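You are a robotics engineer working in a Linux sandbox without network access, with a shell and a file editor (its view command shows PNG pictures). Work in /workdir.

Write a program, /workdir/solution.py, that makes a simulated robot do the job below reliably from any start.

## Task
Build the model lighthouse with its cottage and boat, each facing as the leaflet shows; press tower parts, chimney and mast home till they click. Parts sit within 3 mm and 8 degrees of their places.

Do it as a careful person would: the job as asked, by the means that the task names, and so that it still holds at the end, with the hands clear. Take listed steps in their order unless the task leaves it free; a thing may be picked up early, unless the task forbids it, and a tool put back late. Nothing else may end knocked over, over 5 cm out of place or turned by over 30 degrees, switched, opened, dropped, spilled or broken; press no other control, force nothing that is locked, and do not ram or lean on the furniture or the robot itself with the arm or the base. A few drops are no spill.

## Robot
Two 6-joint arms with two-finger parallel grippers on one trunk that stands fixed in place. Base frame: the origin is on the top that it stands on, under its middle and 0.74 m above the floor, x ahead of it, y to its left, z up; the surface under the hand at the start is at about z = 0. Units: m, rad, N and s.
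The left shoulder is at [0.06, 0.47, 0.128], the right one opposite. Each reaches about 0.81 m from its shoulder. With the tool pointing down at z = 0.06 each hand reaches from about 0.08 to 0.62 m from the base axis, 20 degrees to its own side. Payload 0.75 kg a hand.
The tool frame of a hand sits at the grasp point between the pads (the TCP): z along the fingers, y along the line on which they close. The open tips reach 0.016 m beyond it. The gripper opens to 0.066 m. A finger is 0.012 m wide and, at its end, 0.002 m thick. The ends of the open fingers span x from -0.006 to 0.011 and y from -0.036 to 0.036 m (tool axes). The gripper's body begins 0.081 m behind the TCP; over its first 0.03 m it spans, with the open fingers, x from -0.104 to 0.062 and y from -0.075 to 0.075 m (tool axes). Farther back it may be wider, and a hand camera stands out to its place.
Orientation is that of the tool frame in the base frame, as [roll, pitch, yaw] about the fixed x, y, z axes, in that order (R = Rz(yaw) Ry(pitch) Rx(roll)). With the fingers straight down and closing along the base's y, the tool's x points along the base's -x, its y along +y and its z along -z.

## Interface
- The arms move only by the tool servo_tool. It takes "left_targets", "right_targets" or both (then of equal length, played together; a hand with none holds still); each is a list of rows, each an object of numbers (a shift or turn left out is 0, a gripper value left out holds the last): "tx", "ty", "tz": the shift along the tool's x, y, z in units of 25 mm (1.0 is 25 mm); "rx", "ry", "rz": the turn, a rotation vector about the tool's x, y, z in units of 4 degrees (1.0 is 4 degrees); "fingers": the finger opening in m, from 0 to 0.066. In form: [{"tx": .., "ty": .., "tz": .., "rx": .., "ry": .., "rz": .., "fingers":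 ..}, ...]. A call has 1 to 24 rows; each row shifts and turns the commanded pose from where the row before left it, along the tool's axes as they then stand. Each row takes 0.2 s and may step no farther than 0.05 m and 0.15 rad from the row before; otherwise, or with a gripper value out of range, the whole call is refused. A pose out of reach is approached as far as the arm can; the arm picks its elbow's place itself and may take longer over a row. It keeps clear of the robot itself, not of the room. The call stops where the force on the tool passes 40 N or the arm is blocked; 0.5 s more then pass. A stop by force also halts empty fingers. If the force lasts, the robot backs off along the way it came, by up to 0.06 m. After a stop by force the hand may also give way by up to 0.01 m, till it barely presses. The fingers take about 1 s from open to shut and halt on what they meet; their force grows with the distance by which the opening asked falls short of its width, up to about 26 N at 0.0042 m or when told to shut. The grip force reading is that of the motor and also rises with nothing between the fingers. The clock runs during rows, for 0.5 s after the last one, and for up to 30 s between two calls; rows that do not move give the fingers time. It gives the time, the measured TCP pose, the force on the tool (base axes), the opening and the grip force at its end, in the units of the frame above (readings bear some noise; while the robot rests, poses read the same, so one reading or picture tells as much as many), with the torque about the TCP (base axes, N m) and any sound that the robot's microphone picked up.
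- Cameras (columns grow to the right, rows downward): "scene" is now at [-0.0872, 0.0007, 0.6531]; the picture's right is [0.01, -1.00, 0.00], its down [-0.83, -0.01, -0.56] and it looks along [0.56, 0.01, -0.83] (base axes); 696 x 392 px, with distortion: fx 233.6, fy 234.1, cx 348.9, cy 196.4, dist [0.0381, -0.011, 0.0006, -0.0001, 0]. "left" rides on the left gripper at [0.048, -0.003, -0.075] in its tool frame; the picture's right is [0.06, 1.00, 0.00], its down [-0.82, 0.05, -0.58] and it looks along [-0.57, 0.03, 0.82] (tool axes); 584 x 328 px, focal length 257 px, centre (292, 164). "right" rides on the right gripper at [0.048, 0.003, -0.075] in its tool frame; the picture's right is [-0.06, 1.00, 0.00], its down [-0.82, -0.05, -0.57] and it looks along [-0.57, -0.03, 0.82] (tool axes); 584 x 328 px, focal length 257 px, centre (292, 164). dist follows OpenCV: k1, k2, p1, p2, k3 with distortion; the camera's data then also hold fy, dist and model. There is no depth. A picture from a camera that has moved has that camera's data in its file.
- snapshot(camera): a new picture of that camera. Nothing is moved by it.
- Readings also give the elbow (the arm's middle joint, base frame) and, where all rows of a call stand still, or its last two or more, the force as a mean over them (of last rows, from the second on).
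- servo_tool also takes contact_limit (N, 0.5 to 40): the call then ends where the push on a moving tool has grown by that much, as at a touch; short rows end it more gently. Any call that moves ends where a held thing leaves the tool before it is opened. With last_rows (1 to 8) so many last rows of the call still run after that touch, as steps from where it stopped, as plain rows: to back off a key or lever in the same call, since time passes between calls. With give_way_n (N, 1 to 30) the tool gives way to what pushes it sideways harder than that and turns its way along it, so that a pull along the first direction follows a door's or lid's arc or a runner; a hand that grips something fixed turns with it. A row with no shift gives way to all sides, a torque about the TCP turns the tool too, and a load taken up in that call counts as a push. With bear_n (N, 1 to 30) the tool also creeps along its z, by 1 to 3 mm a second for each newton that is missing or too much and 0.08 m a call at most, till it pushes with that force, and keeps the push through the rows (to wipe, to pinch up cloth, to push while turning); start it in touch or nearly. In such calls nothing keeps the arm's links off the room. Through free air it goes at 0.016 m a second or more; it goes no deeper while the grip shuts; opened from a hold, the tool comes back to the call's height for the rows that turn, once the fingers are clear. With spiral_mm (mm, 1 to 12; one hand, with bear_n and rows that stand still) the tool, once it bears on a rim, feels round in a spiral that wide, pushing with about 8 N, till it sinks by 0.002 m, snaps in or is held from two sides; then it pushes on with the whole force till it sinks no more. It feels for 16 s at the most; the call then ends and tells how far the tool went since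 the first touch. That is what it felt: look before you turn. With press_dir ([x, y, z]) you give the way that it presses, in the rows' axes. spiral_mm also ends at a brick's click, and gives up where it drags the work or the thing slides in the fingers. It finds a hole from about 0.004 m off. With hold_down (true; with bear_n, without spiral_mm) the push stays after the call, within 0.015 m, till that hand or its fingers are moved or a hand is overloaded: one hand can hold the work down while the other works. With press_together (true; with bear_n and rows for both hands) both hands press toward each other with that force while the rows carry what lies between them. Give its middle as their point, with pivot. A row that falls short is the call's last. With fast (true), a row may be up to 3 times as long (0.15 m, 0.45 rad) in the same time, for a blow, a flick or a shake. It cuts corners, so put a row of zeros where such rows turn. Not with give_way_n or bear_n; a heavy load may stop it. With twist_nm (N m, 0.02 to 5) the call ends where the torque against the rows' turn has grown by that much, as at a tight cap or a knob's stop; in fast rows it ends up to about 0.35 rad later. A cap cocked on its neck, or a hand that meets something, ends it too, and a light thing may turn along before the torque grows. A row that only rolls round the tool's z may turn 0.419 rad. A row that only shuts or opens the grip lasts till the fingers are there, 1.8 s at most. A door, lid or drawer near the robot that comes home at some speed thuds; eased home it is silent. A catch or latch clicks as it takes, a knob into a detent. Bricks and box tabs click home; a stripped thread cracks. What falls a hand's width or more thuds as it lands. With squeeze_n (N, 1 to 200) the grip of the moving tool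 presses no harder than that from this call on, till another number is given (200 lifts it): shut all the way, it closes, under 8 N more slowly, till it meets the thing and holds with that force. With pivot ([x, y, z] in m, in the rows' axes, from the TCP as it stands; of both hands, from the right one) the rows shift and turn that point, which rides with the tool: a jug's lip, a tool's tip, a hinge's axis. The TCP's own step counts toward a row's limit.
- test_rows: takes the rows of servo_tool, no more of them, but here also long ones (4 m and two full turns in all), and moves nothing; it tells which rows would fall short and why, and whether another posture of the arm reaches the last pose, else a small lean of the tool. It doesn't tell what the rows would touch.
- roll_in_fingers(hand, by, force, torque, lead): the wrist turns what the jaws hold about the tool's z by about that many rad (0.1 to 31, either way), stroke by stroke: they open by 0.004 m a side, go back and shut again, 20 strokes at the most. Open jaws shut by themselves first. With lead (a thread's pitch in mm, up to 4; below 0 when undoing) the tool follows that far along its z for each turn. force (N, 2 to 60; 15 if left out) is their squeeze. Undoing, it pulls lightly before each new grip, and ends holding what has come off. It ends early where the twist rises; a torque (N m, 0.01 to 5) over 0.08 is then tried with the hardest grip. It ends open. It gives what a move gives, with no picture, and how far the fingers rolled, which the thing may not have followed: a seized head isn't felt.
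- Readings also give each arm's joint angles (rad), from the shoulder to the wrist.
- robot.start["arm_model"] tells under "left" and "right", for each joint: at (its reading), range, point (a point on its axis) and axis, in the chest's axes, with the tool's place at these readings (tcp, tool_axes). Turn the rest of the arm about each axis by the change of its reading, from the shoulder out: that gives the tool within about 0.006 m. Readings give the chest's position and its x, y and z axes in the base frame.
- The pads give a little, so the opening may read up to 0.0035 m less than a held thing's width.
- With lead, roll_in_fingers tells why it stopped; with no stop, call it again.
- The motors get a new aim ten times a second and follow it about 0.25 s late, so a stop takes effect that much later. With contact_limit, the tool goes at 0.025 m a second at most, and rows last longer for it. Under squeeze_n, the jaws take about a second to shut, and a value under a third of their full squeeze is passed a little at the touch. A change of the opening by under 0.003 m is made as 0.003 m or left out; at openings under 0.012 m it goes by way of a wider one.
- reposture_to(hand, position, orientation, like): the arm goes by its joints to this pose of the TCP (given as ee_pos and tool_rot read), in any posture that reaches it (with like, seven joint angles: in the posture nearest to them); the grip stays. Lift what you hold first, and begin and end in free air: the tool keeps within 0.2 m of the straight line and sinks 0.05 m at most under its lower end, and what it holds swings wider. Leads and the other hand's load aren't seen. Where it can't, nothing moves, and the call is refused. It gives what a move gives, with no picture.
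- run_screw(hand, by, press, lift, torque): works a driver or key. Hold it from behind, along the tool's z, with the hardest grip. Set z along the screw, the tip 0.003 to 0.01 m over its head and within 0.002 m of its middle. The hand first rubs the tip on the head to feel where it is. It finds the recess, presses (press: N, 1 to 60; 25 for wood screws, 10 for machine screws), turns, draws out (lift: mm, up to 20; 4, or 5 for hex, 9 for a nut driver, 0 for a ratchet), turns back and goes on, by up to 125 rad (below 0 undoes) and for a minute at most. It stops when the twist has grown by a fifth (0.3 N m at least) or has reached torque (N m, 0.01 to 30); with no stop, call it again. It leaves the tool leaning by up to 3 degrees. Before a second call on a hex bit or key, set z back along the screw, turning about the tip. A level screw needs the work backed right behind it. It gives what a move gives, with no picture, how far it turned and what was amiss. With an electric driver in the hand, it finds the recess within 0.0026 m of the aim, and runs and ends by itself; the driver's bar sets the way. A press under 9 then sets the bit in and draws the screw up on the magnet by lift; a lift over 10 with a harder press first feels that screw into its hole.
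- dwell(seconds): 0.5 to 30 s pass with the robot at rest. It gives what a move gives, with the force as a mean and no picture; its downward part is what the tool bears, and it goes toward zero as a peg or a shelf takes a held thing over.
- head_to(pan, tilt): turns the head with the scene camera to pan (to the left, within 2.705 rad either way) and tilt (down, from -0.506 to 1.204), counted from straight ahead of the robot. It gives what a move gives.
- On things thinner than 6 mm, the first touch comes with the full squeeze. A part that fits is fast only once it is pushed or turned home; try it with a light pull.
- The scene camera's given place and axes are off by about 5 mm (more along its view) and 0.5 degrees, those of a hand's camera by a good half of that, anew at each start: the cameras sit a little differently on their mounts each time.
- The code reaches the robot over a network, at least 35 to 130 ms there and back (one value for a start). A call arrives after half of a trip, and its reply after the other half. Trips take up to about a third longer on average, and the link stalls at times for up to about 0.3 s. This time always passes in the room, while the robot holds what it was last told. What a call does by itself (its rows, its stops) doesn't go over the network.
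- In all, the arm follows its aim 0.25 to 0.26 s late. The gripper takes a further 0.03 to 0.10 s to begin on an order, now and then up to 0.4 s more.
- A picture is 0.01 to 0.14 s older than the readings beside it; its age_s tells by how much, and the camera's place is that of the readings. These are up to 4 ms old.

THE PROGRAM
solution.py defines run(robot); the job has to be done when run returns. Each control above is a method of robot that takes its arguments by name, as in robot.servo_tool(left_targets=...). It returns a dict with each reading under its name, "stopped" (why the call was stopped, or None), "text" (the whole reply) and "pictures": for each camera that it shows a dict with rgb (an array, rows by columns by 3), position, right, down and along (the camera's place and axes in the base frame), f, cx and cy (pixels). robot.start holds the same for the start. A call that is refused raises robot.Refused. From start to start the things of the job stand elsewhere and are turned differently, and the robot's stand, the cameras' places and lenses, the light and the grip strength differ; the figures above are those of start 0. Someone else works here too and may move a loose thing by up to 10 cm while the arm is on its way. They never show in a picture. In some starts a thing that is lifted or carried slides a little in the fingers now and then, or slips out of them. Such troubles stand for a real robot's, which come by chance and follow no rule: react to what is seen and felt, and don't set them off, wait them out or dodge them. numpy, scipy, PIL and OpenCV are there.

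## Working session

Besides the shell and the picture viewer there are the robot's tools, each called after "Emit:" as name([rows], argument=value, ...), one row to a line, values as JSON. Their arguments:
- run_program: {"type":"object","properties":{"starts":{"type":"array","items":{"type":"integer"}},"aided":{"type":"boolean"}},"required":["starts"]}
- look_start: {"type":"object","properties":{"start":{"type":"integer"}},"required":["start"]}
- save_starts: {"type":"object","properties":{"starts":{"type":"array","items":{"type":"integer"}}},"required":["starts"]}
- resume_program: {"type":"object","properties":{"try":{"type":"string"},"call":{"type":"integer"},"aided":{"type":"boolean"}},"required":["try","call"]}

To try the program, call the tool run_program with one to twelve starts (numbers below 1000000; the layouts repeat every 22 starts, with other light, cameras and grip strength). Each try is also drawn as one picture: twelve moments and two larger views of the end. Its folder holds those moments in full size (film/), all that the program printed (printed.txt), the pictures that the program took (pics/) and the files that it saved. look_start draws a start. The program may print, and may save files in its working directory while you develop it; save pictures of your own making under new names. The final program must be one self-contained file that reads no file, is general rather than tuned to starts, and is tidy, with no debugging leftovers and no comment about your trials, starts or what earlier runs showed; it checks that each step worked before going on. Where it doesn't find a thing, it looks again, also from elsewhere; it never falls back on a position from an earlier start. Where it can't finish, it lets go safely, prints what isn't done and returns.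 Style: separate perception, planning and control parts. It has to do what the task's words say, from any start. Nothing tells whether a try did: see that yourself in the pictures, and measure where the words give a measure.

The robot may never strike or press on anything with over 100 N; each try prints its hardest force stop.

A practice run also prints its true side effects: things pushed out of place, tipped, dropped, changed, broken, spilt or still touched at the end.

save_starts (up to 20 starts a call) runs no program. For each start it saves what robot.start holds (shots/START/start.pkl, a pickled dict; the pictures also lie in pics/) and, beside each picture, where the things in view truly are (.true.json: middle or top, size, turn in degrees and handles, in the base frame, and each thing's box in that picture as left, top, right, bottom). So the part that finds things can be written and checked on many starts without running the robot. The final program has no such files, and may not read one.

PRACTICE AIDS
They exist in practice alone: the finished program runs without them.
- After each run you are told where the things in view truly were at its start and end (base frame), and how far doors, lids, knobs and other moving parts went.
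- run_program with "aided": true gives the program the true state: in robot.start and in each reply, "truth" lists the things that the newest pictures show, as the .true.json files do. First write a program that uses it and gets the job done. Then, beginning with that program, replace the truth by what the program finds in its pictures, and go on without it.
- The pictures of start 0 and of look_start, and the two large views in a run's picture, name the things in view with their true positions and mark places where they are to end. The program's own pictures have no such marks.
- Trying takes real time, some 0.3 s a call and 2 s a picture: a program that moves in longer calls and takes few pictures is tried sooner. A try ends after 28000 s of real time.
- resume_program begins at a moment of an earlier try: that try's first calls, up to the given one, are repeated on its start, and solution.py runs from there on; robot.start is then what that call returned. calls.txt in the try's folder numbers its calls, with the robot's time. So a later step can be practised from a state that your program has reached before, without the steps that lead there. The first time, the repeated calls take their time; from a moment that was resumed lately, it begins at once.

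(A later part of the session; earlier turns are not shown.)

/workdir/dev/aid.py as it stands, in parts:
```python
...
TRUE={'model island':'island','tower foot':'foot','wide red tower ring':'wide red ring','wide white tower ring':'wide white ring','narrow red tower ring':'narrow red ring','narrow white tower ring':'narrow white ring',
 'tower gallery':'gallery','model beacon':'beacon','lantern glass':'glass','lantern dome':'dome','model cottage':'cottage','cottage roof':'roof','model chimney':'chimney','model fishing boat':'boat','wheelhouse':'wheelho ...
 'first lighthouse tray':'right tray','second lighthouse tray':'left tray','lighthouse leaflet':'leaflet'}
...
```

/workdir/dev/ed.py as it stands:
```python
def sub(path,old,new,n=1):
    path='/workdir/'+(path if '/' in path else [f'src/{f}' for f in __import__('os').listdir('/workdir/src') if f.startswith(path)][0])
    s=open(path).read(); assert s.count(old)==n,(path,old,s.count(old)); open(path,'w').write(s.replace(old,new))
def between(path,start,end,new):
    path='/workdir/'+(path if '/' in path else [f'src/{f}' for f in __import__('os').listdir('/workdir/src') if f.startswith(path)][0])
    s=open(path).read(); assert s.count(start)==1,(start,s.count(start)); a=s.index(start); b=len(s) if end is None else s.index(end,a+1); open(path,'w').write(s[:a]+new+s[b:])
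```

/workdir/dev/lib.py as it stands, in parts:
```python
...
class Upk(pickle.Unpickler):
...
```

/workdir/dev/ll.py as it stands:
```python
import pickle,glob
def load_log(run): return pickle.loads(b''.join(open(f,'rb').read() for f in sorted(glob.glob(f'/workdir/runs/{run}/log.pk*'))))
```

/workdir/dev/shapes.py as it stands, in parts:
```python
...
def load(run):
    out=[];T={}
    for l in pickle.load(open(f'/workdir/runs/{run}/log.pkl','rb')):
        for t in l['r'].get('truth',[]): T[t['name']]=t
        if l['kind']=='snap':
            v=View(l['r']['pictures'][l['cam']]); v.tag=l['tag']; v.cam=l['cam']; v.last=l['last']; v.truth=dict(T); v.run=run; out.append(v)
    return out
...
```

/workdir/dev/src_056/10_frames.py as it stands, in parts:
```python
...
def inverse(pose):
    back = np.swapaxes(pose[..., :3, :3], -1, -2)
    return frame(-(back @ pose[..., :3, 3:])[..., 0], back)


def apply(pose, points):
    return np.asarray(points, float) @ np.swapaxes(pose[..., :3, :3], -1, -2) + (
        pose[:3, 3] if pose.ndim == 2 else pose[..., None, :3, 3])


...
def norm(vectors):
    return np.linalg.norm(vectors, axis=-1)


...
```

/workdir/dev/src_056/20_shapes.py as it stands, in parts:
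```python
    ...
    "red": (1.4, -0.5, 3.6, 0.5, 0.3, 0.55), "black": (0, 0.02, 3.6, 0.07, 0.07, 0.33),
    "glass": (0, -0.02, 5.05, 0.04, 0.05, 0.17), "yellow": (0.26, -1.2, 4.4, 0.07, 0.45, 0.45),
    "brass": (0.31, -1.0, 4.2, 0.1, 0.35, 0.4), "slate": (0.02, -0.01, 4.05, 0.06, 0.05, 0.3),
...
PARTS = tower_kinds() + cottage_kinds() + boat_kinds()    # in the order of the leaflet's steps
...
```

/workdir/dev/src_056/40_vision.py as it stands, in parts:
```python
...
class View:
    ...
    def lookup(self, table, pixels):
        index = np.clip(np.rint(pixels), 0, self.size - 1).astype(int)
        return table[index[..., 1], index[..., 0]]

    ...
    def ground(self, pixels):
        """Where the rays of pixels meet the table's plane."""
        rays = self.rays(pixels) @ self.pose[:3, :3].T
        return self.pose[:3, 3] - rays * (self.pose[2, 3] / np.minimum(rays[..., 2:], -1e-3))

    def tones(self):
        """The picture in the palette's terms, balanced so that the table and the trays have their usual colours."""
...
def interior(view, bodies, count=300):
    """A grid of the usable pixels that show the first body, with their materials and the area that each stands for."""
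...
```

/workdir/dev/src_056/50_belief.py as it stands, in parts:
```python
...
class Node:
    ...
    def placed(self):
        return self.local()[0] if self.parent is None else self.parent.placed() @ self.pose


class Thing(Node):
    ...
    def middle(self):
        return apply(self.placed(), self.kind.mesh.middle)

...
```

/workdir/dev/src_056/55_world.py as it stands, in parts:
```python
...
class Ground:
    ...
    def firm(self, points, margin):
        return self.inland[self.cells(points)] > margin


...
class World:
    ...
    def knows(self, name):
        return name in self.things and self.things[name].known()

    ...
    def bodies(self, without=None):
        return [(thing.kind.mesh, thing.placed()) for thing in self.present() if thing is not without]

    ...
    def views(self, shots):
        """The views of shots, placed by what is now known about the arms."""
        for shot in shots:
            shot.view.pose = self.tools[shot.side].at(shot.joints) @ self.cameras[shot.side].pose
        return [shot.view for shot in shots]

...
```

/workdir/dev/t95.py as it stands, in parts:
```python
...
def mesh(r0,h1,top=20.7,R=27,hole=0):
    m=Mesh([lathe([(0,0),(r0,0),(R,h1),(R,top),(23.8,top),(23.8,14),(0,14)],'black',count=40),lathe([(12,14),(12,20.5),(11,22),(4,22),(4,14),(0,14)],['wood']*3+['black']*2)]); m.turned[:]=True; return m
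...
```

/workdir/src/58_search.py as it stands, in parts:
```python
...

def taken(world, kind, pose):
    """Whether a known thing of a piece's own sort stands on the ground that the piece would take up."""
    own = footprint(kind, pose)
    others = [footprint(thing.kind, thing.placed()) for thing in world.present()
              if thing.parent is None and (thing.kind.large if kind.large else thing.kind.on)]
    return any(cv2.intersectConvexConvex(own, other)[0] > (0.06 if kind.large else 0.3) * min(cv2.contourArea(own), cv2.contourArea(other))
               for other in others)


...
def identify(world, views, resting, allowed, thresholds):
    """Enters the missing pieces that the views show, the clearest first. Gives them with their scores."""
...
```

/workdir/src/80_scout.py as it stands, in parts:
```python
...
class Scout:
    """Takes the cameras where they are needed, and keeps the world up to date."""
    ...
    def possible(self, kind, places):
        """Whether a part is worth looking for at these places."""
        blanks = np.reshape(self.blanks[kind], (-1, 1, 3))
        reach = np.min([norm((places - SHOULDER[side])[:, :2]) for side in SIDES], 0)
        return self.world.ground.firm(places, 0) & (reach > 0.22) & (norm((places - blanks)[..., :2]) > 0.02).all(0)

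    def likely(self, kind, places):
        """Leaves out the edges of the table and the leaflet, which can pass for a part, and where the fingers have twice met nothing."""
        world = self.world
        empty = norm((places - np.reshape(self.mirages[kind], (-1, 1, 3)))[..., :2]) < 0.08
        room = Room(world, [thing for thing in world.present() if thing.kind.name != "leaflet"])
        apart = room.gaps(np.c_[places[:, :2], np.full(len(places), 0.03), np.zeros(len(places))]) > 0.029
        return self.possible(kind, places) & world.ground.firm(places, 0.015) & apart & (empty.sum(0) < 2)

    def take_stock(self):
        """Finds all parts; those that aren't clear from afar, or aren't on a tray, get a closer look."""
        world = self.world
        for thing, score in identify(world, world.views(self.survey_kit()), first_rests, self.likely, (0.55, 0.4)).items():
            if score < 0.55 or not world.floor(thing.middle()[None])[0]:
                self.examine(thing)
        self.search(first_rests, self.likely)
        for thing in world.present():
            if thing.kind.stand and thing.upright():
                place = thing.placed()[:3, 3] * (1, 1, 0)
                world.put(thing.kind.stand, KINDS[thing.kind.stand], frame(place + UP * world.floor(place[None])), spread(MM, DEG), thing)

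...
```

```bash
cd /workdir && cat > /tmp/e.py <<'E'
from ed import *
between('80','    def likely(self, kind, places):','    def take_stock(self):','''    def likely(self, kind, places):
        """Leaves out the edges of the table and the leaflet, which can pass for a part, and where the fingers have twice met nothing."""
        world = self.world
        empty = norm((places - np.reshape(self.mirages[kind], (-1, 1, 3)))[..., :2]) < 0.08
        apart = not world.knows("leaflet") or outside_of(world.things["leaflet"], places) > 0.025
        return self.possible(kind, places) & world.ground.firm(places, 0.015) & apart & (empty.sum(0) < 2)

''')
sub('58','''def taken(world, kind, pose):''','''def outside_of(thing, points):
    """How far points lie outside the box around a thing, seen from above."""
    return (np.abs(apply(inverse(thing.placed()), points)) - np.abs(thing.kind.mesh.hull).max(0))[:, :2].max(1)


def taken(world, kind, pose):''')
E
PYTHONPATH=dev python3 /tmp/e.py; export OMP_NUM_THREADS=1 OPENBLAS_NUM_THREADS=1; cat > dev/t113.py <<'E'
exec(open('/workdir/dev/lib.py').read())
exec(os.environ.get('X',''))
for f in sys.argv[1:]:
    w,shots=Upk(open(f,'rb')).load(); n=int(f.split('start')[1][:-4]); t0=time.time()
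    T=json.load(open('/workdir/shots/%d/pics/000_scene.true.json'%(n%22))); T=T if isinstance(T,list) else T['things']
    T={TRUE[t['name']]:np.array(t['centre']) for t in T if t['name'] in TRUE}
    sc=Scout(None,w,None); views=w.views(shots)
    r=identify(w,views,first_rests,sc.likely,(.55,.4)); out=''
    for k in PARTS:
        if not w.knows(k.name): out+=' MISSING '+k.name
        else:
            t=w.things[k.name]
            if k.name in T and norm(t.middle()-T[k.name])>.015: out+=' WRONG %s %s'%(k.name,t.middle().round(2))
            if r[t]<.55 or k.name=='glass': out+=' %s %.2f'%(k.name,r[t])
    if w.knows('glass'):
        g=w.things['glass']; tn=[np.median(v.lookup(v.tones(),px),0) for v in views[-2:] for px in [interior(v,[(g.kind.mesh,g.placed())]+w.bodies(g))[0]] if len(px)>20]
        out+=' tone '+' '.join(str(x.round(2)) for x in tn)
    print(f[8:-4],'%.0fs'%(time.time()-t0),out,flush=True)
E
(python3 dev/t113.py /tmp/sv/056* > /tmp/a.txt 2>&1 & python3 dev/t113.py /tmp/sv/050* > /tmp/b.txt 2>&1; wait); cat /tmp/a.txt /tmp/b.txt
```

```text
056_start163 26s  glass 0.68 tone [-0.03 -0.01  4.72] [-0.   -0.01  4.77]
056_start169 26s  glass 0.55 WRONG mast [ 0.43 -0.13  0.03] tone [-0.02 -0.01  5.07] [-0.02 -0.01  4.79]
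056_start176 26s  glass 0.67 mast 0.53 tone [-0.   -0.02  4.93] [-0.   -0.01  4.88]
056_start180 23s  glass 0.65 chimney 0.40 tone [-0.01  0.    5.04] [-0.   -0.01  4.87]
056_start184 21s  glass 0.62 tone [-0.03  0.01  4.96] [-0.   -0.    5.03]
056_start185 24s  gallery 0.50 glass 0.57 mast 0.52 tone [-0.02 -0.02  4.79] [-0.01 -0.01  5.19]
056_start189 21s  glass 0.68 tone [-0.01 -0.02  5.04] [ 0.   -0.03  5.02]
056_start191 20s  glass 0.70 tone [-0.   -0.02  4.92] [-0.   -0.04  4.83]
056_start193 23s  glass 0.80 tone [-0.01 -0.02  4.93] [-0.01 -0.04  4.81]
056_start194 22s  glass 0.72 tone [-0.   -0.01  5.18] [-0.02 -0.03  4.65]
056_start196 26s  glass 0.78 tone [ 0.01 -0.02  4.99] [ 0.01 -0.04  4.75]
056_start197 29s  glass 0.70 mast 0.53 tone [ 0.01 -0.01  5.13] [ 0.03 -0.05  4.24]
050_start155 22s  glass 0.67 tone [ 0.01 -0.01  5.22] [ 0.01 -0.02  5.09]
050_start158 24s  glass 0.73 tone [-0.01 -0.03  4.74] [ 0.02 -0.03  4.98]
050_start159 23s  glass 0.69 tone [ 0.02 -0.03  5.19] [-0.01 -0.03  4.69]
050_start161 22s  glass 0.71 tone [-0.01 -0.02  4.95] [-0.01 -0.03  4.84]
050_start162 23s  glass 0.60 tone [-0.01  0.    5.13] [-0.01  0.01  4.99]
050_start163 26s  MISSING glass
050_start165 22s  glass 0.70 tone [ 0.   -0.03  4.81] [ 0.02 -0.02  5.06]
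050_start167 22s  glass 0.58 tone [-0.01 -0.    5.06] [-0.01  0.    4.92]
050_start169 26s  glass 0.55 mast 0.54 tone [-0.02 -0.    5.08] [-0.02 -0.01  4.8 ]
050_start172 22s  glass 0.85 tone [ 0.   -0.04  4.87] [ 0.02 -0.04  4.98]
050_start174 27s  glass 0.60 boat 0.54 MISSING mast tone [-0.01 -0.04  5.01] [ 0.01 -0.03  5.08]
050_start175 22s  glass 0.61 mast 0.49 tone [-0.03  0.01  4.92]
```

```bash
cd /workdir && sed -i 's/"glass": (0, -0.02, 5.05, 0.04, 0.05, 0.17)/"glass": (0, -0.02, 4.97, 0.035, 0.04, 0.18)/' src/20_shapes.py && export OMP_NUM_THREADS=1 OPENBLAS_NUM_THREADS=1; (python3 dev/t113.py /tmp/sv/056* > /tmp/a.txt 2>&1 & python3 dev/t113.py /tmp/sv/050* > /tmp/b.txt 2>&1; wait); cat /tmp/a.txt /tmp/b.txt | sed 's/ tone.*//'; python3 dev/sm.py 056_start169 | head -8;  python3 dev/sm.py 050_start174 | head -8
```

```text
056_start163 28s  glass 0.78
056_start169 26s  glass 0.56 WRONG mast [ 0.43 -0.13  0.03]
056_start176 27s  glass 0.70 mast 0.53
056_start180 25s  glass 0.66 chimney 0.40
056_start184 23s  glass 0.63
056_start185 26s  gallery 0.50 glass 0.64 mast 0.52
056_start189 23s  glass 0.69
056_start191 22s  glass 0.72
056_start193 24s  glass 0.69
056_start194 22s  glass 0.78
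056_start196 23s  glass 0.79
056_start197 23s  glass 0.72 mast 0.53
050_start155 23s  glass 0.67
050_start158 25s  glass 0.79
050_start159 23s  glass 0.70
050_start161 23s  glass 0.72
050_start162 24s  glass 0.60
050_start163 28s  glass 0.74
050_start165 23s  glass 0.73
050_start167 23s  glass 0.58
050_start169 27s  glass 0.56 mast 0.54
050_start172 22s  glass 0.87
050_start174 26s  glass 0.61 boat 0.54 MISSING mast
050_start175 18s  glass 0.67 mast 0.49
# 056_start169
  2 survey_table  
  39 examine chimney   0.83 0.69 True
  50 examine mast   0.00 0.01 False
  60 search ['mast']  
  66 examine mast   0.86 True
  69 examine foot   0.77 m-0 0.70 m2500 True
  78 foot R20 > 20 x1 p24  snap
# 050_start174
  2 survey_table  
  38 examine boat   0.55 0.61 m9134 True
  46 search ['mast']  
  54 examine mast   0.69 True
  59 examine foot   0.79 m-0 0.74 m-0 m2831 True
  73 foot R20 > 20 x1 p0  snap
  122 wrr R25 > 25 x1 p9  snap
```

```bash
cd /workdir && awk '/== 645 pick/,/== 687 press/' runs/056_start194/log.txt | cut -c1-150 | tail -32; awk '/fit glass/,/== 781 press/' runs/056_start194/log.txt | cut -c1-150 | head -48
```

```text
    657 creep e[-0.2 -0.2 0.2] lag -1 -4 -16 2 -1 -3 F -8 -9 3 op 65.8 
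    658 creep e[0.3 -1.0 -0.8] lag 0 -4 -19 5 0 -7 F -8 -10 2 op 65.8 
  look 659 r islan 0.81 foot 0.85 wwr 0.96 wrr 0.98 
    660 creep e[-0.8 0.0 -0.6] lag -1 -4 -21 12 0 -16 F -9 -9 3 op 65.8 
    661 creep e[-1.0 0.4 -0.1] lag -2 -3 -22 6 0 -10 F -9 -10 2 op 65.8 
    662 creep e[-0.0 0.4 -0.3] lag -2 -5 -17 -1 0 -2 F -8 -10 4 op 65.8 
    663 creep e[-0.5 0.5 -0.4] lag -3 -5 -15 -8 0 4 F -7 -10 4 op 65.8 
  look 664 r islan 0.81 foot 0.94 wwr 0.88 nrr 0.96 wrr 0.98 
    665 creep e[1.0 0.6 2.9] lag -1 -4 -11 -6 3 3 F -4 -4 5 op 65.8 
    666 creep e[1.1 0.6 1.4] lag 0 -6 -6 -9 4 6 F -4 -5 3 op 65.8 
    667 creep e[1.2 0.7 1.5] lag 0 -8 0 -11 1 3 F 0 0 3 op 65.8 
    668 creep e[1.2 0.2 0.5] lag 0 -10 3 -14 0 7 F -2 -3 3 op 65.8 
    669 grip e[0.9 0.1 0.8] lag -1 -10 1 -6 -3 2 F 1 1 5 op 48.4 
    670 press3 e[0.0 0.0 -0.0] lag 0 4 -3 17 1 -8 F -2 -4 7 op 48.4  rel[-0.2 -0.3 -0.4] tilt 0.2
    671 press6 e[0.1 -0.0 -0.2] lag 0 8 3 17 -1 -1 F -4 -7 11 op 48.4  rel[-0.2 -0.3 -0.5] tilt 0.1
    672 press9 e[0.1 0.1 -0.1] lag 0 12 10 21 -5 0 F -5 -4 15 op 48.4  rel[-0.1 -0.2 -0.7] tilt 0.1
    673 press12 e[0.1 0.0 -0.1] lag 0 20 15 19 -4 7 F -0 -1 16 op 48.4  rel[-0.1 -0.2 -0.7] tilt 0.2
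    674 press15 e[0.0 -0.1 -0.0] lag 1 27 17 24 0 8 F 1 -0 15 op 48.4  rel[-0.2 -0.2 -0.7] tilt 0.4
    675 press18 e[-0.0 0.0 -0.0] lag 1 31 22 25 0 14 F -0 -3 18 op 48.4  rel[-0.2 -0.2 -0.7] tilt 0.5
    676 press21 e[0.0 0.1 -0.1] lag 1 36 26 38 -1 7 F 6 4 20 op 48.4  rel[-0.2 -0.1 -0.8] tilt 0.5
    677 press24 e[-0.0 0.0 -0.2] lag 1 42 31 38 -3 12 F 6 6 21 op 48.4  rel[-0.2 -0.1 -0.9] tilt 0.6
    678 press27 e[-0.0 0.0 -0.1] lag 1 47 36 40 -2 17 F 3 -2 24 op 48.4  rel[-0.3 -0.1 -1.1] tilt 0.7
TROUBLE 680 the right arm is held back
  pressed [-0.304 -0.287 -0.516]
    681 cmd e[0.0 0.0 0.1] lag 0 -18 -7 1 2 0 F -0 -2 -0 op 48.4  rel[-0.3 -0.3 -0.4] tilt 0.7
    682 grip e[-0.0 0.0 0.1] lag 0 -19 -4 -6 0 7 F 0 -0 -0 op 59.4 
    683 creep e[1.4 -1.1 -10.2] lag 4 -40 -2 -6 6 4 F 11 13 -6 op 59.4 
    684 creep e[0.1 0.4 -4.3] lag 2 -42 2 -13 1 9 F 11 12 -6 op 59.4 
    685 creep e[0.2 -0.2 -1.9] lag 2 -43 0 -1 0 -2 F 11 13 -6 op 59.4 
    686 creep e[-0.4 -0.2 -0.3] lag 0 -42 -1 0 -1 -2 F 10 13 -5 op 59.4 
  accept [0.0 0.0 0.0 | -0.0 0.0 0.0] owed 1
== 687 press again wide white ring
== 744 fit glass right exact w31 lean 55 at [ 0.555 -0.002  0.248] q [ 0.78  0.61  0.9  -0.05  0.65  0.02]
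    747 travel e[0.8 1.1 -2.0] lag 1 -36 -9 -2 -5 4 F 5 5 -2 op 29.1 
  look 748 r glass 0.85 
    749 creep e[-0.4 -0.2 -0.1] lag 0 -8 -11 6 -6 -4 F -12 -12 -7 op 29.1 
    750 creep e[-0.4 -0.2 0.2] lag -1 -6 -14 10 -4 -8 F -14 -14 -7 op 29.1  rel[-12.3 -11.5 52.7] tilt 0.1
    751 creep e[-1.3 0.5 -0.4] lag -2 -2 -23 3 1 1 F -13 -12 -6 op 29.1  rel[-7.2 -5.1 46.4] tilt 0.1
    752 creep e[-1.0 1.2 -0.1] lag -3 -6 -14 2 -5 -2 F -14 -15 -7 op 29.1  rel[-1.1 1.2 40.9] tilt 0.2
  look 753 r glass 0.81 beaco 0.93 
    754 creep e[1.1 1.7 -4.1] lag -2 -36 -4 0 -6 0 F 17 15 7 op 29.1  rel[1.1 1.7 33.1] tilt 0.3
    755 creep e[0.8 1.3 -3.8] lag -2 -44 6 -2 -16 3 F 19 19 7 op 29.1  rel[0.7 1.1 29.6] tilt 0.5
    756 creep e[1.0 -0.3 -2.1] lag -2 -38 -8 5 -1 -7 F 19 19 7 op 29.1  rel[1.0 -0.2 27.3] tilt 0.1
    757 creep e[0.9 -0.1 0.5] lag -2 -41 0 5 -6 -10 F 18 18 7 op 29.1  rel[0.9 0.0 26.1] tilt 0.2
    758 creep e[0.2 0.1 -0.1] lag -1 -45 8 1 -16 0 F 18 18 6 op 29.1  rel[0.2 -0.0 21.7] tilt 0.3
    759 creep e[-0.3 1.0 -0.6] lag -1 -46 9 -7 -15 7 F 18 18 6 op 29.1  rel[-0.3 1.0 17.3] tilt 0.1
    760 creep e[-0.3 -0.2 -0.6] lag 0 -43 3 -6 -12 3 F 18 18 5 op 29.1  rel[-0.3 -0.2 13.4] tilt 0.2
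  look 761 r glass 0.86 galle 0.73 
    762 lower0 e[1.0 -0.7 -6.5] lag 0 -3 -10 0 4 -1 F -7 -7 1 op 29.1  rel[1.1 -0.7 7.4] tilt 0.4
    763 lower0 e[-0.1 0.2 -0.1] lag 0 -3 -6 0 0 0 F -5 -5 3 op 29.1  rel[0.9 -0.6 7.3] tilt 0.5
    764 lower3 e[0.4 0.4 0.1] lag 0 -1 4 0 -8 -1 F -6 -5 5 op 29.1  rel[1.2 -0.2 7.4] tilt 0.7
  !! 765  pop
    765 lower6 e[0.3 0.5 -0.3] lag 0 9 4 -3 3 0 F -1 -0 10 op 29.1  rel[1.6 0.5 7.1] tilt 0.4
    766 lower9 e[0.6 0.8 -6.3] lag -1 5 10 1 5 -3 F -3 -5 7 op 29.1  rel[2.1 1.1 0.9] tilt 1.0
  look 767 r glass 0.80 
    768 grip e[0.1 0.5 -6.1] lag -1 5 12 1 -1 -3 F -5 -6 -4 op 40.0 
TROUBLE 769 something is in the way of the right hand
== 769 back off
    770 cmd e[0.7 0.0 0.1] lag 1 6 -79 0 96 2 F 14 14 6 op 40.0 
    771 grip e[0.9 -0.7 -1.4] lag 1 7 -84 4 98 -3 F 8 7 2 op 47.0 
TROUBLE 772 something is in the way of the right hand
== 772 inspect glass
    773 grip e[-2.7 -3.4 0.4] lag 1 28 -114 2 104 -4 F -10 -10 -5 op 66.1 
    775 travel e[-5.2 -3.6 7.8] lag -1 -4 -18 -3 2 -1 F -12 -10 -6 op 66.1 
  look 776 r galle 0.69 nwr 0.94 beaco 0.02! nrr 0.98 
    778 travel e[-3.7 2.0 3.0] lag -4 -17 -3 0 3 0 F 10 0 5 op 66.1 
    780 travel e[-1.6 -0.5 -1.6] lag 2 -5 -20 2 -3 0 F -11 12 -4 op 65.5 
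  look 781 l galle 0.81 glass 1.00 nwr 0.91 nrr 0.96 
  examined True [0.1 -0.2 1.2 | -0.5 -0.2 0.0]
== 781 press again glass
```

```bash
cd /workdir && cat > dev/t114.py <<'E'
import sys; sys.path.insert(0,'/workdir/dev')
from ll import load_log
import numpy as np
ST,LL=load_log(sys.argv[1]); LL=[l for l in LL if l[2] is not None]
for i in range(int(sys.argv[2]),int(sys.argv[3])+1):
    n,k,r=LL[i-1]; s=sys.argv[4]; rows=k.get(s+'_targets')
    print(i,n,len(rows or []),rows and np.round(np.sum([[w[c] for c in('tx','ty','tz','rx','ry','rz')] for w in rows],0)*[25,25,25,4,4,4],1),r.get(s+'_joint angles'),r.get(s+'_ee_pos'),r.get(s+'_contact_force'),r.get('stopped'),[ (a,b) for a,b in r.items() if a not in ST and a not in('heard','stopped','pictures')])
E
python3 dev/t114.py 056_start194 764 775 right;python3 dev/t114.py 056_start194 677 682 right; cat src/30_kin.py
```

```text
764 servo_tool 2 [ 3.6  0.2  3.5 -0.   0.4 -0. ] [0.773, 0.623, 0.0, 0.843, -0.049, 0.698, 0.017] [0.5564, 0.0055, 0.2561] [-6.0, -4.7, 5.0] None [("right joints allow a turn about the tool's z of", [2.967, -2.967])]
765 servo_tool 3 [ 8.   0.4  6.1 -0.   1.1 -0. ] [0.773, 0.625, 0.0, 0.845, -0.049, 0.693, 0.019] [0.5567, 0.006, 0.2558] [-0.8, -0.5, 9.9] None [("right joints allow a turn about the tool's z of", [2.967, -2.967])]
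766 servo_tool 2 [ 5.1  0.2  3.3 -0.   0.7  0. ] [0.773, 0.634, 0.0, 0.845, -0.049, 0.693, 0.019] [0.5574, 0.0069, 0.2496] [-3.4, -5.2, 6.8] None [("right joints allow a turn about the tool's z of", [2.967, -2.967])]
767 snapshot 0 None None None None None [('taken', '')]
768 servo_tool 2 [-0.  0.  0.  0. -0. -0.] [0.773, 0.634, 0.0, 0.843, -0.051, 0.7, 0.019] [0.5569, 0.0066, 0.2498] [-5.3, -6.0, -3.9] None [('left_mean force', [4.61, -0.31, 1.37]), ('right_mean force', [-5.59, -5.53, -3.55]), ('right hand out of reach, approached as far as the arm can', "row 1 (row 1: the arm can't take that pose from this posture; short by 0.0 m and 0.052 rad)"), ("right joints allow a turn about the tool's z of", [2.967, -2.967])]
769 servo_tool 3 [-11.3  -0.8  -8.1  -0.   -0.5   0.1] [0.773, 0.62, 0.0, 0.901, -0.052, 0.628, 0.012] [0.5581, 0.0068, 0.2445] [6.1, 6.4, 6.3] None [("right joints allow a turn about the tool's z of", [2.967, -2.967])]
770 servo_tool 3 [-5.1  0.3 -4.   0.1 -3.5 -0.6] [0.771, 0.593, 0.0, 0.972, -0.056, 0.534, 0.01] [0.558, 0.0069, 0.2444] [13.5, 13.8, 6.5] None [("right joints allow a turn about the tool's z of", [2.967, -2.967])]
771 servo_tool 2 [-0.  0. -0.  0. -0. -0.] [0.771, 0.592, 0.0, 0.979, -0.061, 0.529, 0.017] [0.5582, 0.0062, 0.243] [8.4, 7.4, 2.0] None [('left_mean force', [4.75, -0.67, 1.47]), ('right_mean force', [8.86, 8.67, 2.77]), ("right joints allow a turn about the tool's z of", [2.967, -2.967])]
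772 servo_tool 3 [-8.8 -0.2 -6.8  0.   1.6  0.1] [0.771, 0.592, 0.0, 0.932, -0.065, 0.606, 0.028] [0.5565, 0.0032, 0.2524] [-6.5, -8.2, -4.9] None [("right joints allow a turn about the tool's z of", [2.967, -2.967])]
773 servo_tool 2 [-0. -0. -0.  0. -0. -0.] [0.771, 0.59, 0.0, 0.923, -0.054, 0.62, 0.016] [0.5553, 0.0033, 0.2551] [-10.5, -10.4, -5.4] None [('left_mean force', [4.49, -0.46, 0.87]), ('right_mean force', [-9.84, -9.39, -5.09]), ("right joints allow a turn about the tool's z of", [2.967, -2.967])]
774 servo_tool 5 [ 35.3  -4.2 -67.   -1.5  11.3  -0.8] [0.761, 0.4, 0.0, 1.145, -0.009, 0.785, -0.04] [0.5074, -0.0463, 0.2515] [12.9, 11.4, 2.5] None [("right joints allow a turn about the tool's z of", [2.967, -2.967])]
775 reposture_to 0 None [0.759, 0.408, 0.0, 1.054, -0.002, 0.906, -0.044] [0.5039, -0.0491, 0.2692] [-11.6, -10.1, -6.1] None []
677 servo_tool 2 [-6.2  0.7  1.6 -0.1 -0.7  0.1] [0.927, 0.792, 0.0, 1.218, -1.47, 0.531, -1.433] [0.5472, 0.0127, 0.0859] [6.5, 6.2, 20.7] None [("right joints allow a turn about the tool's z of", [4.363, -1.571])]
678 servo_tool 2 [-6.1  0.8  1.6 -0.2 -0.7  0.1] [0.927, 0.792, 0.0, 1.218, -1.464, 0.529, -1.436] [0.5472, 0.0127, 0.0858] [2.8, -1.7, 24.2] None [("right joints allow a turn about the tool's z of", [4.363, -1.571])]
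679 servo_tool 2 [-5.9  0.8  1.6 -0.2 -0.6  0.1] [0.927, 0.792, 0.0, 1.216, -1.464, 0.529, -1.436] [0.5472, 0.0127, 0.0858] [6.2, 5.3, 26.5] None [("right joints allow a turn about the tool's z of", [4.363, -1.571])]
680 reposture_to 0 None [0.927, 0.791, 0.0, 1.215, -1.454, 0.531, -1.45] [0.5473, 0.0126, 0.0864] [-1.7, -0.5, 0.3] None []
681 servo_tool 1 [ 0.6  0.1 -0.2 -0.1 -0.2 -0.2] [0.927, 0.791, 0.0, 1.213, -1.449, 0.531, -1.457] [0.5473, 0.0126, 0.0865] [-0.3, -2.1, -0.1] None [("right joints allow a turn about the tool's z of", [4.538, -1.571])]
682 servo_tool 2 [ 0. -0.  0.  0.  0. -0.] [0.927, 0.791, 0.0, 1.213, -1.447, 0.531, -1.457] [0.5473, 0.0126, 0.0865] [0.3, -0.3, -0.5] None [('left_mean force', [4.87, -0.32, 1.14]), ('right_mean force', [-0.16, -1.11, -0.24]), ("right joints allow a turn about the tool's z of", [4.538, -1.571])]
# ======================================================================================
# Geometry: arms
# ======================================================================================

SIDES = ("left", "right")
OTHER = {"left": "right", "right": "left"}
SHOULDER = {"left": np.array([0.06, 0.47, 0.128]), "right": np.array([0.06, -0.47, 0.128])}
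SENSE = {"left": -1, "right": 1}
UPPER_ARM, FOREARM, HAND = np.array([0.05955, 0, 0.3]), 0.3, 0.1997
LOWEST = np.array([-3.0, -1.75, 0.36, -3.0, 0.25, -3.0])
HIGHEST = np.array([3.0, 1.2, 2.55, 3.0, 2.15, 3.0])
WIDE_OPEN = 0.066


def links(side, joints):
    """The frames of the upper arm, the forearm and the tool at these joint angles."""
    q = np.moveaxis(np.asarray(joints, float), -1, 0)
    sense = SENSE[side]
    upper = turn(2, sense * q[0]) @ turn(1, q[1])
    elbow = SHOULDER[side] + upper @ UPPER_ARM
    fore = upper @ turn(1, q[2]) @ turn(2, sense * q[3])
    hand = fore @ turn(1, q[4]) @ turn(2, sense * q[5])
    tcp = elbow + FOREARM * fore[..., 2] + HAND * hand[..., 2]
    return frame(SHOULDER[side], upper), frame(elbow, fore), frame(tcp, hand)


def forward(side, joints):
    return links(side, joints)[2]


def backward(side, tool):
    """The joint angles that put the tool there; NaN where it is out of reach."""
    wrist = tool[..., :3, 3] - HAND * tool[..., :3, 2] - SHOULDER[side]
    upper, crook = norm(UPPER_ARM), np.arctan2(UPPER_ARM[0], UPPER_ARM[2])
    cosine = (norm(wrist) ** 2 - upper ** 2 - FOREARM ** 2) / (2 * upper * FOREARM)
    bend = np.where(np.abs(cosine) < 1, np.arccos(np.clip(cosine, -1, 1)), np.nan)
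    waist = np.arctan2(wrist[..., 1], wrist[..., 0])
    shoulder = (np.arctan2(norm(wrist[..., :2]), wrist[..., 2]) - crook
                - np.arctan2(FOREARM * np.sin(bend), upper + FOREARM * np.cos(bend)))
    rest = turn(1, -shoulder - bend - crook) @ turn(2, -waist) @ tool[..., :3, :3]
    sense = SENSE[side]
    return np.stack([sense * waist, shoulder, bend + crook,
                     sense * np.arctan2(rest[..., 1, 2], rest[..., 0, 2]),
                     np.arccos(np.clip(rest[..., 2, 2], -1, 1)),
                     sense * np.arctan2(rest[..., 2, 1], -rest[..., 2, 0])], -1)


def within_range(joints):
    return ((joints > LOWEST) & (joints < HIGHEST)).all(-1)


def jacobian(side, joints):
    """How the tool shifts and turns with each joint."""
    upper, fore, tool = links(side, joints)
    sense, wrist = SENSE[side], tool[..., :3, 3] - HAND * tool[..., :3, 2]
    axes = np.stack(np.broadcast_arrays(sense * UP, upper[..., :3, 1], upper[..., :3, 1], sense * fore[..., :3, 2],
                                        fore[..., :3, 1], sense * tool[..., :3, 2]), -2)
    points = np.stack([upper[..., :3, 3]] * 2 + [fore[..., :3, 3]] + [wrist] * 3, -2)
    return np.swapaxes(np.concatenate([np.cross(axes, tool[..., None, :3, 3] - points), axes], -1), -1, -2)


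def leaning(azimuth, lean):
    """The tool's rotation with the fingers leaning from straight down toward the azimuth.

    With a positive lean the hand's camera is on the lower side.
    """
    return turn(2, azimuth) @ turn(1, np.pi - np.asarray(lean))
```

```bash
cd /workdir && cat > dev/t115.py <<'E'
import sys; sys.path.insert(0,'/workdir/dev')
from ll import load_log
import numpy as np
for run in sys.argv[1:]:
    ST,LL=load_log(run); LL=[l for l in LL if l[2] is not None]
    for i,(n,k,r) in enumerate(LL):
        for a,b in r.items():
            if a not in ST and a not in('heard','stopped','pictures','taken') and 'mean force' not in a and 'allow a turn' not in a:
                s='left' if 'left' in a else 'right'
                print(run,i+1,n,a[:30],str(b)[:110],r.get(s+'_joint angles'))
E
(python3 dev/t115.py $(ls runs | grep -E "^056") > /tmp/a.txt & python3 dev/t115.py $(ls runs | grep -E "^050|^046") > /tmp/b.txt; wait); cat /tmp/a.txt /tmp/b.txt | cut -c1-260 | head -50; cat /tmp/a.txt /tmp/b.txt | wc -l
```

```text
056_start185 2086 servo_tool stops so far 1, the hardest at 40 N [0.712, 0.955, 0.0, 0.728, -0.176, 0.897, 0.37]
056_start185 2086 servo_tool stopped in row 2 (right hand) the force on the tool passed its limit at 40 N (the readings are from after the stop); the commanded pose is n [0.712, 0.955, 0.0, 0.728, -0.176, 0.897, 0.37]
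056_start185 2087 reposture_to stops so far 1, the hardest at 40 N [0.712, 0.955, 0.0, 0.728, -0.176, 0.897, 0.37]
056_start185 2088 servo_tool stops so far 1, the hardest at 40 N [0.712, 0.955, 0.0, 0.726, -0.175, 0.901, 0.37]
056_start185 2089 servo_tool stops so far 1, the hardest at 40 N [0.712, 0.955, 0.0, 0.724, -0.176, 0.901, 0.37]
056_start185 2090 servo_tool stops so far 1, the hardest at 40 N [0.712, 0.955, 0.0, 0.723, -0.175, 0.913, 0.37]
056_start185 2091 servo_tool stops so far 1, the hardest at 40 N [0.712, 0.955, 0.0, 0.703, -0.173, 0.934, 0.367]
056_start185 2092 servo_tool stops so far 1, the hardest at 40 N [0.712, 0.953, 0.0, 0.688, -0.162, 0.949, 0.354]
056_start185 2093 servo_tool stops so far 1, the hardest at 40 N [0.712, 0.953, 0.0, 0.677, -0.161, 0.962, 0.351]
056_start185 2094 servo_tool stops so far 1, the hardest at 40 N [0.726, 0.822, 0.0, 0.813, -0.185, 0.958, 0.379]
056_start185 2095 servo_tool stops so far 1, the hardest at 40 N [0.726, 0.82, 0.0, 0.817, -0.18, 0.956, 0.379]
056_start185 2096 servo_tool stops so far 1, the hardest at 40 N [0.539, 0.702, 0.0, 1.108, 0.403, 0.806, -0.702]
056_start185 2097 reposture_to stops so far 1, the hardest at 40 N [0.538, 0.702, 0.0, 1.124, 0.408, 0.799, -0.709]
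056_start185 2099 servo_tool stops so far 1, the hardest at 40 N [0.005, -0.264, 0.0, 1.553, -0.012, 1.309, 0.007]
056_start185 2100 reposture_to stops so far 1, the hardest at 40 N [0.003, -0.264, 0.0, 1.553, -0.012, 1.311, 0.007]
056_start185 2101 servo_tool stops so far 1, the hardest at 40 N [0.003, -0.264, 0.0, 1.553, -0.012, 1.311, 0.007]
056_start185 2102 reposture_to stops so far 1, the hardest at 40 N [0.003, -0.264, 0.0, 1.553, -0.012, 1.311, 0.007]
056_start185 2104 servo_tool stops so far 1, the hardest at 40 N [0.003, -0.264, 0.0, 1.553, -0.012, 1.311, 0.007]
056_start185 2105 reposture_to stops so far 1, the hardest at 40 N [0.003, -0.264, 0.0, 1.553, -0.012, 1.311, 0.007]
056_start185 2106 servo_tool stops so far 1, the hardest at 40 N [0.002, -0.264, 0.0, 1.557, -0.012, 1.309, 0.012]
056_start185 2107 servo_tool stops so far 1, the hardest at 40 N [0.634, 0.719, 0.0, 0.941, 0.159, 0.778, -0.19]
056_start185 2108 reposture_to stops so far 1, the hardest at 40 N [0.634, 0.721, 0.0, 0.937, 0.159, 0.778, -0.192]
056_start185 2110 servo_tool stops so far 1, the hardest at 40 N [0.639, 0.742, 0.0, 0.937, 0.152, 0.757, -0.19]
056_start185 2111 servo_tool stops so far 1, the hardest at 40 N [0.639, 0.763, 0.0, 0.937, 0.15, 0.738, -0.19]
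056_start185 2113 servo_tool stops so far 1, the hardest at 40 N [0.639, 0.789, 0.0, 0.911, 0.14, 0.756, -0.182]
056_start185 2114 servo_tool stops so far 1, the hardest at 40 N [0.641, 0.81, 0.0, 0.902, 0.14, 0.747, -0.182]
056_start185 2115 servo_tool stops so far 1, the hardest at 40 N [0.641, 0.836, 0.0, 0.88, 0.141, 0.735, -0.182]
056_start185 2117 servo_tool stops so far 1, the hardest at 40 N [0.642, 0.836, 0.0, 0.88, 0.141, 0.73, -0.18]
056_start185 2118 servo_tool stops so far 1, the hardest at 40 N [0.642, 0.838, 0.0, 0.881, 0.134, 0.73, -0.178]
056_start185 2119 servo_tool stops so far 1, the hardest at 40 N [0.642, 0.84, 0.0, 0.902, 0.134, 0.716, -0.178]
056_start185 2120 servo_tool stops so far 1, the hardest at 40 N [0.642, 0.843, 0.0, 0.902, 0.134, 0.716, -0.178]
056_start185 2122 servo_tool stops so far 1, the hardest at 40 N [0.642, 0.846, 0.0, 0.899, 0.136, 0.719, -0.185]
056_start185 2123 servo_tool stops so far 1, the hardest at 40 N [0.642, 0.852, 0.0, 0.888, 0.136, 0.723, -0.185]
056_start185 2124 servo_tool stops so far 1, the hardest at 40 N [0.642, 0.86, 0.0, 0.887, 0.14, 0.719, -0.188]
056_start185 2125 servo_tool stops so far 1, the hardest at 40 N [0.642, 0.862, 0.0, 0.883, 0.14, 0.719, -0.188]
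056_start185 2126 servo_tool stops so far 1, the hardest at 40 N [0.642, 0.867, 0.0, 0.874, 0.14, 0.723, -0.188]
056_start185 2127 servo_tool stops so far 1, the hardest at 40 N [0.642, 0.871, 0.0, 0.867, 0.14, 0.73, -0.188]
056_start185 2128 servo_tool stops so far 1, the hardest at 40 N [0.642, 0.869, 0.0, 0.876, 0.14, 0.717, -0.188]
056_start185 2129 servo_tool stops so far 1, the hardest at 40 N [0.642, 0.869, 0.0, 0.876, 0.136, 0.719, -0.185]
056_start185 2130 servo_tool stops so far 1, the hardest at 40 N [0.641, 0.869, 0.0, 0.874, 0.141, 0.73, -0.194]
056_start185 2131 servo_tool stops so far 1, the hardest at 40 N [0.642, 0.864, 0.0, 0.873, 0.136, 0.728, -0.187]
056_start185 2132 servo_tool stops so far 1, the hardest at 40 N [0.642, 0.864, 0.0, 0.871, 0.141, 0.73, -0.187]
056_start185 2133 servo_tool stops so far 1, the hardest at 40 N [0.642, 0.866, 0.0, 0.869, 0.143, 0.731, -0.188]
056_start185 2134 servo_tool stops so far 1, the hardest at 40 N [0.642, 0.857, 0.0, 0.866, 0.138, 0.756, -0.188]
056_start185 2135 servo_tool stops so far 1, the hardest at 40 N [0.642, 0.857, 0.0, 0.84, 0.131, 0.78, -0.187]
056_start185 2136 servo_tool stops so far 1, the hardest at 40 N [0.642, 0.855, 0.0, 0.822, 0.127, 0.798, -0.185]
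056_start185 2137 servo_tool stops so far 1, the hardest at 40 N [0.635, 0.717, 0.0, 0.993, 0.143, 0.775, -0.199]
056_start185 2138 servo_tool stops so far 1, the hardest at 40 N [0.002, -0.265, 0.0, 1.553, -0.009, 1.306, 0.007]
056_start185 2139 reposture_to stops so far 1, the hardest at 40 N [0.002, -0.265, 0.0, 1.553, -0.009, 1.306, 0.009]
056_start185 2140 servo_tool stops so far 1, the hardest at 40 N [0.002, -0.265, 0.0, 1.555, -0.009, 1.306, 0.009]
1116
```

```bash
cd /workdir && ls && wc -l src/*.py && cat dev/ed.py && cat src/90_job.py
```

```text
build.py
cases
dev
held
pics
runs
shots
solution.py
src
start0
tab.py
up.py
    31 src/00_head.py
    70 src/10_frames.py
   329 src/20_shapes.py
    67 src/30_kin.py
   328 src/40_vision.py
   159 src/50_belief.py
   257 src/55_world.py
   258 src/58_search.py
   174 src/60_room.py
   329 src/64_holds.py
   168 src/70_arm.py
   264 src/80_scout.py
   331 src/85_hands.py
   160 src/90_job.py
  2925 total
def sub(path,old,new,n=1):
    path='/workdir/'+(path if '/' in path else [f'src/{f}' for f in __import__('os').listdir('/workdir/src') if f.startswith(path)][0])
    s=open(path).read(); assert s.count(old)==n,(path,old,s.count(old)); open(path,'w').write(s.replace(old,new))
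def between(path,start,end,new):
    path='/workdir/'+(path if '/' in path else [f'src/{f}' for f in __import__('os').listdir('/workdir/src') if f.startswith(path)][0])
    s=open(path).read(); assert s.count(start)==1,(start,s.count(start)); a=s.index(start); b=len(s) if end is None else s.index(end,a+1); open(path,'w').write(s[:a]+new+s[b:])
# ======================================================================================
# Control: the job
# ======================================================================================

MOST_STEPS, MOST_PRESSES = 20, 30    # for one part


class Job:
    def __init__(self, robot):
        self.robot, self.world = robot, World(robot.start)
        self.arms = {side: Arm(robot, self.world, side) for side in SIDES}
        self.scout = Scout(robot, self.world, self.arms)
        self.handler, self.failed, self.steps = None, {kind: [] for kind in PARTS}, Counter()
        self.presses = Counter()    # how often each thing has been pressed again since it was put on
        self.weak = set()           # the things whose joints have been undone and shut again
        self.unheard = 0            # joints that wouldn't click, however they were pressed

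    def pending(self):
        return [kind for kind in PARTS if kind not in [thing.kind for thing in self.world.fitted()]]

    def attempt(self, action, *arguments):
        """Tells whether an action worked, and gets clear if it didn't."""
        try:
            action(*arguments)
            return True
        except (Trouble, self.robot.Refused, np.linalg.LinAlgError) as trouble:
            print(f"Trying again: {trouble}")
            if self.handler is not None:
                self.failed[self.handler.thing.kind].append(self.handler.move)
                with suppress(Trouble, self.robot.Refused):
                    self.handler.back_off()
            return False

    def prepare(self):
        for action in (self.brace, self.scout.survey_table, self.scout.take_stock):
            if not any(self.attempt(action) for _ in range(3)):
                raise GiveUp("the kit can't be made out")

    def brace(self):
        for arm in self.arms.values():
            arm.sync(arm.tool.joints + LAG_RESTING)

    def build(self):
        while self.pending():
            kind = self.pending()[0]
            self.step(kind)
            if kind not in self.pending():
                self.secure(self.world.things[kind.name])
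            if not self.pending():
                self.attempt(self.scout.review)

    def step(self, kind):
        self.steps[kind] += 1
        if self.steps[kind] > MOST_STEPS:
            raise GiveUp(f"the {kind.name} can't be got into its place")
        self.attempt(self.advance, kind)

    def advance(self, kind):
        """Takes a part one move toward its place."""
        world, scout, handler = self.world, self.scout, self.handler
        if handler is not None and handler.holding():
            scout.find_fixtures()
            return self.put_away()
        self.handler = None
        scout.find_fixtures()
        if kind.name in world.things and world.things[kind.name].suspect:
            scout.inspect(world.things[kind.name])
        scout.find_missing()
        thing = world.things[kind.name]
        settled = self.presses[thing] or not kind.clicks
        if thing.parent is not None and (world.clicked(thing) or (settled and world.sits(thing))):
            return scout.accept(thing)
        if world.covered(thing) or (world.on_peg(thing) and not self.presses[thing]):
            return self.press_again(thing)
        if thing.parent is None and not thing.examined and (kind.facings > 1 or not thing.upright() or self.steps[kind] > 1):
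            scout.examine(thing)
            scout.find_missing()
        self.carry(thing)

    def carry(self, thing):
        self.world.clicks += min(self.world.undone(), 0)
        self.presses[thing] = 0
        thing.examined, thing.suspect = False, thing.parent is not None
        handler = self.handler = Handler(self.scout, plan_move(self.world, thing, self.failed[thing.kind]))
        handler.grasp()
        handler.lift()
        if handler.move.final:
            handler.move = plan_onward(self.world, handler.move, True)
        handler.fit() if handler.move.final else handler.set_down()

    def press_again(self, thing):
        """Presses a piece that is on its peg, by turns on its top and in a grip."""
        self.handler, kind, ways = None, thing.kind, [(Handler, exact_holds)]
        self.scout.find_fixtures()
        if kind.top and not self.world.covered(thing):
            ways.insert((self.presses[thing] + kind.slippery) % 2, (Presser, top_holds))
        for handler, holds in ways:
            move = plan_press(self.world, thing, holds(kind), self.failed[kind])
            if move is not None:
                self.handler = handler(self.scout, move)
                self.handler.grasp()
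                self.presses[thing] += 1
                return self.handler.push_home()
        self.presses[thing] += 1
        raise Trouble(f"no arm can get at the {thing.name} to press it")

    def secure(self, latest):
        """Presses fitted pieces again as long as a joint is undone. One that pops meanwhile is shut before the round goes on."""
        world, rounds = self.world, defaultdict(Counter)    # how often each piece was pressed with so many joints undone
        fitted = sorted((thing for thing in world.fitted() if thing.kind.clicks),
                        key=lambda thing: (stack(thing.kind)[0] is not stack(latest.kind)[0], thing.kind is PARTS[0]))
        for _ in range(MOST_PRESSES):
            undone, pops = world.undone(), world.pops
            turns = rounds[undone]
            doubtful = [thing for thing in fitted if (thing is latest or pops) and turns[thing] < 2]
            if undone <= 0 or not doubtful:
                break
            thing = min(doubtful, key=lambda thing: (turns[thing], thing not in self.weak))
            turns[thing] += 1
            self.attempt(self.press_again, thing)
            self.scout.accept(thing)
            if world.pops > pops:
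                rounds[world.undone()].clear()
            if world.undone() < undone and thing is not latest:
                self.weak.add(thing)
        self.unheard += max(world.undone(), 0)
        world.clicks, world.pops = world.clicks + max(world.undone(), 0), 0

    def wind_up(self):
        """Puts down what is still held, takes the hands away and tells what isn't done."""
        handler = self.handler
        if handler is not None and handler.holding() and not any(self.attempt(self.put_away) for _ in range(2)):
            print(f"The {handler.thing.name} is still in the {handler.arm.side} hand.")
        self.handler = None
        for side in SIDES:
            if not self.world.held(side):
                self.attempt(self.scout.park, side)
        if self.unheard:
            print(f"Not done: {self.unheard} of the joints gave no click.")
        if self.pending():
            print("Not done: " + ", ".join(kind.name for kind in self.pending()) + ".")
        elif not self.unheard:
            print("The model is built.")

    def put_away(self):
        handler = self.handler
        handler.look_at_held()
        handler.move = plan_onward(self.world, handler.move, False, self.failed[handler.thing.kind])
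        handler.set_down()


def run(robot):
    job = Job(robot)
    try:
        job.prepare()
        job.build()
    except GiveUp as reason:
        print(f"Giving up: {reason}.")
    finally:
        job.wind_up()
```

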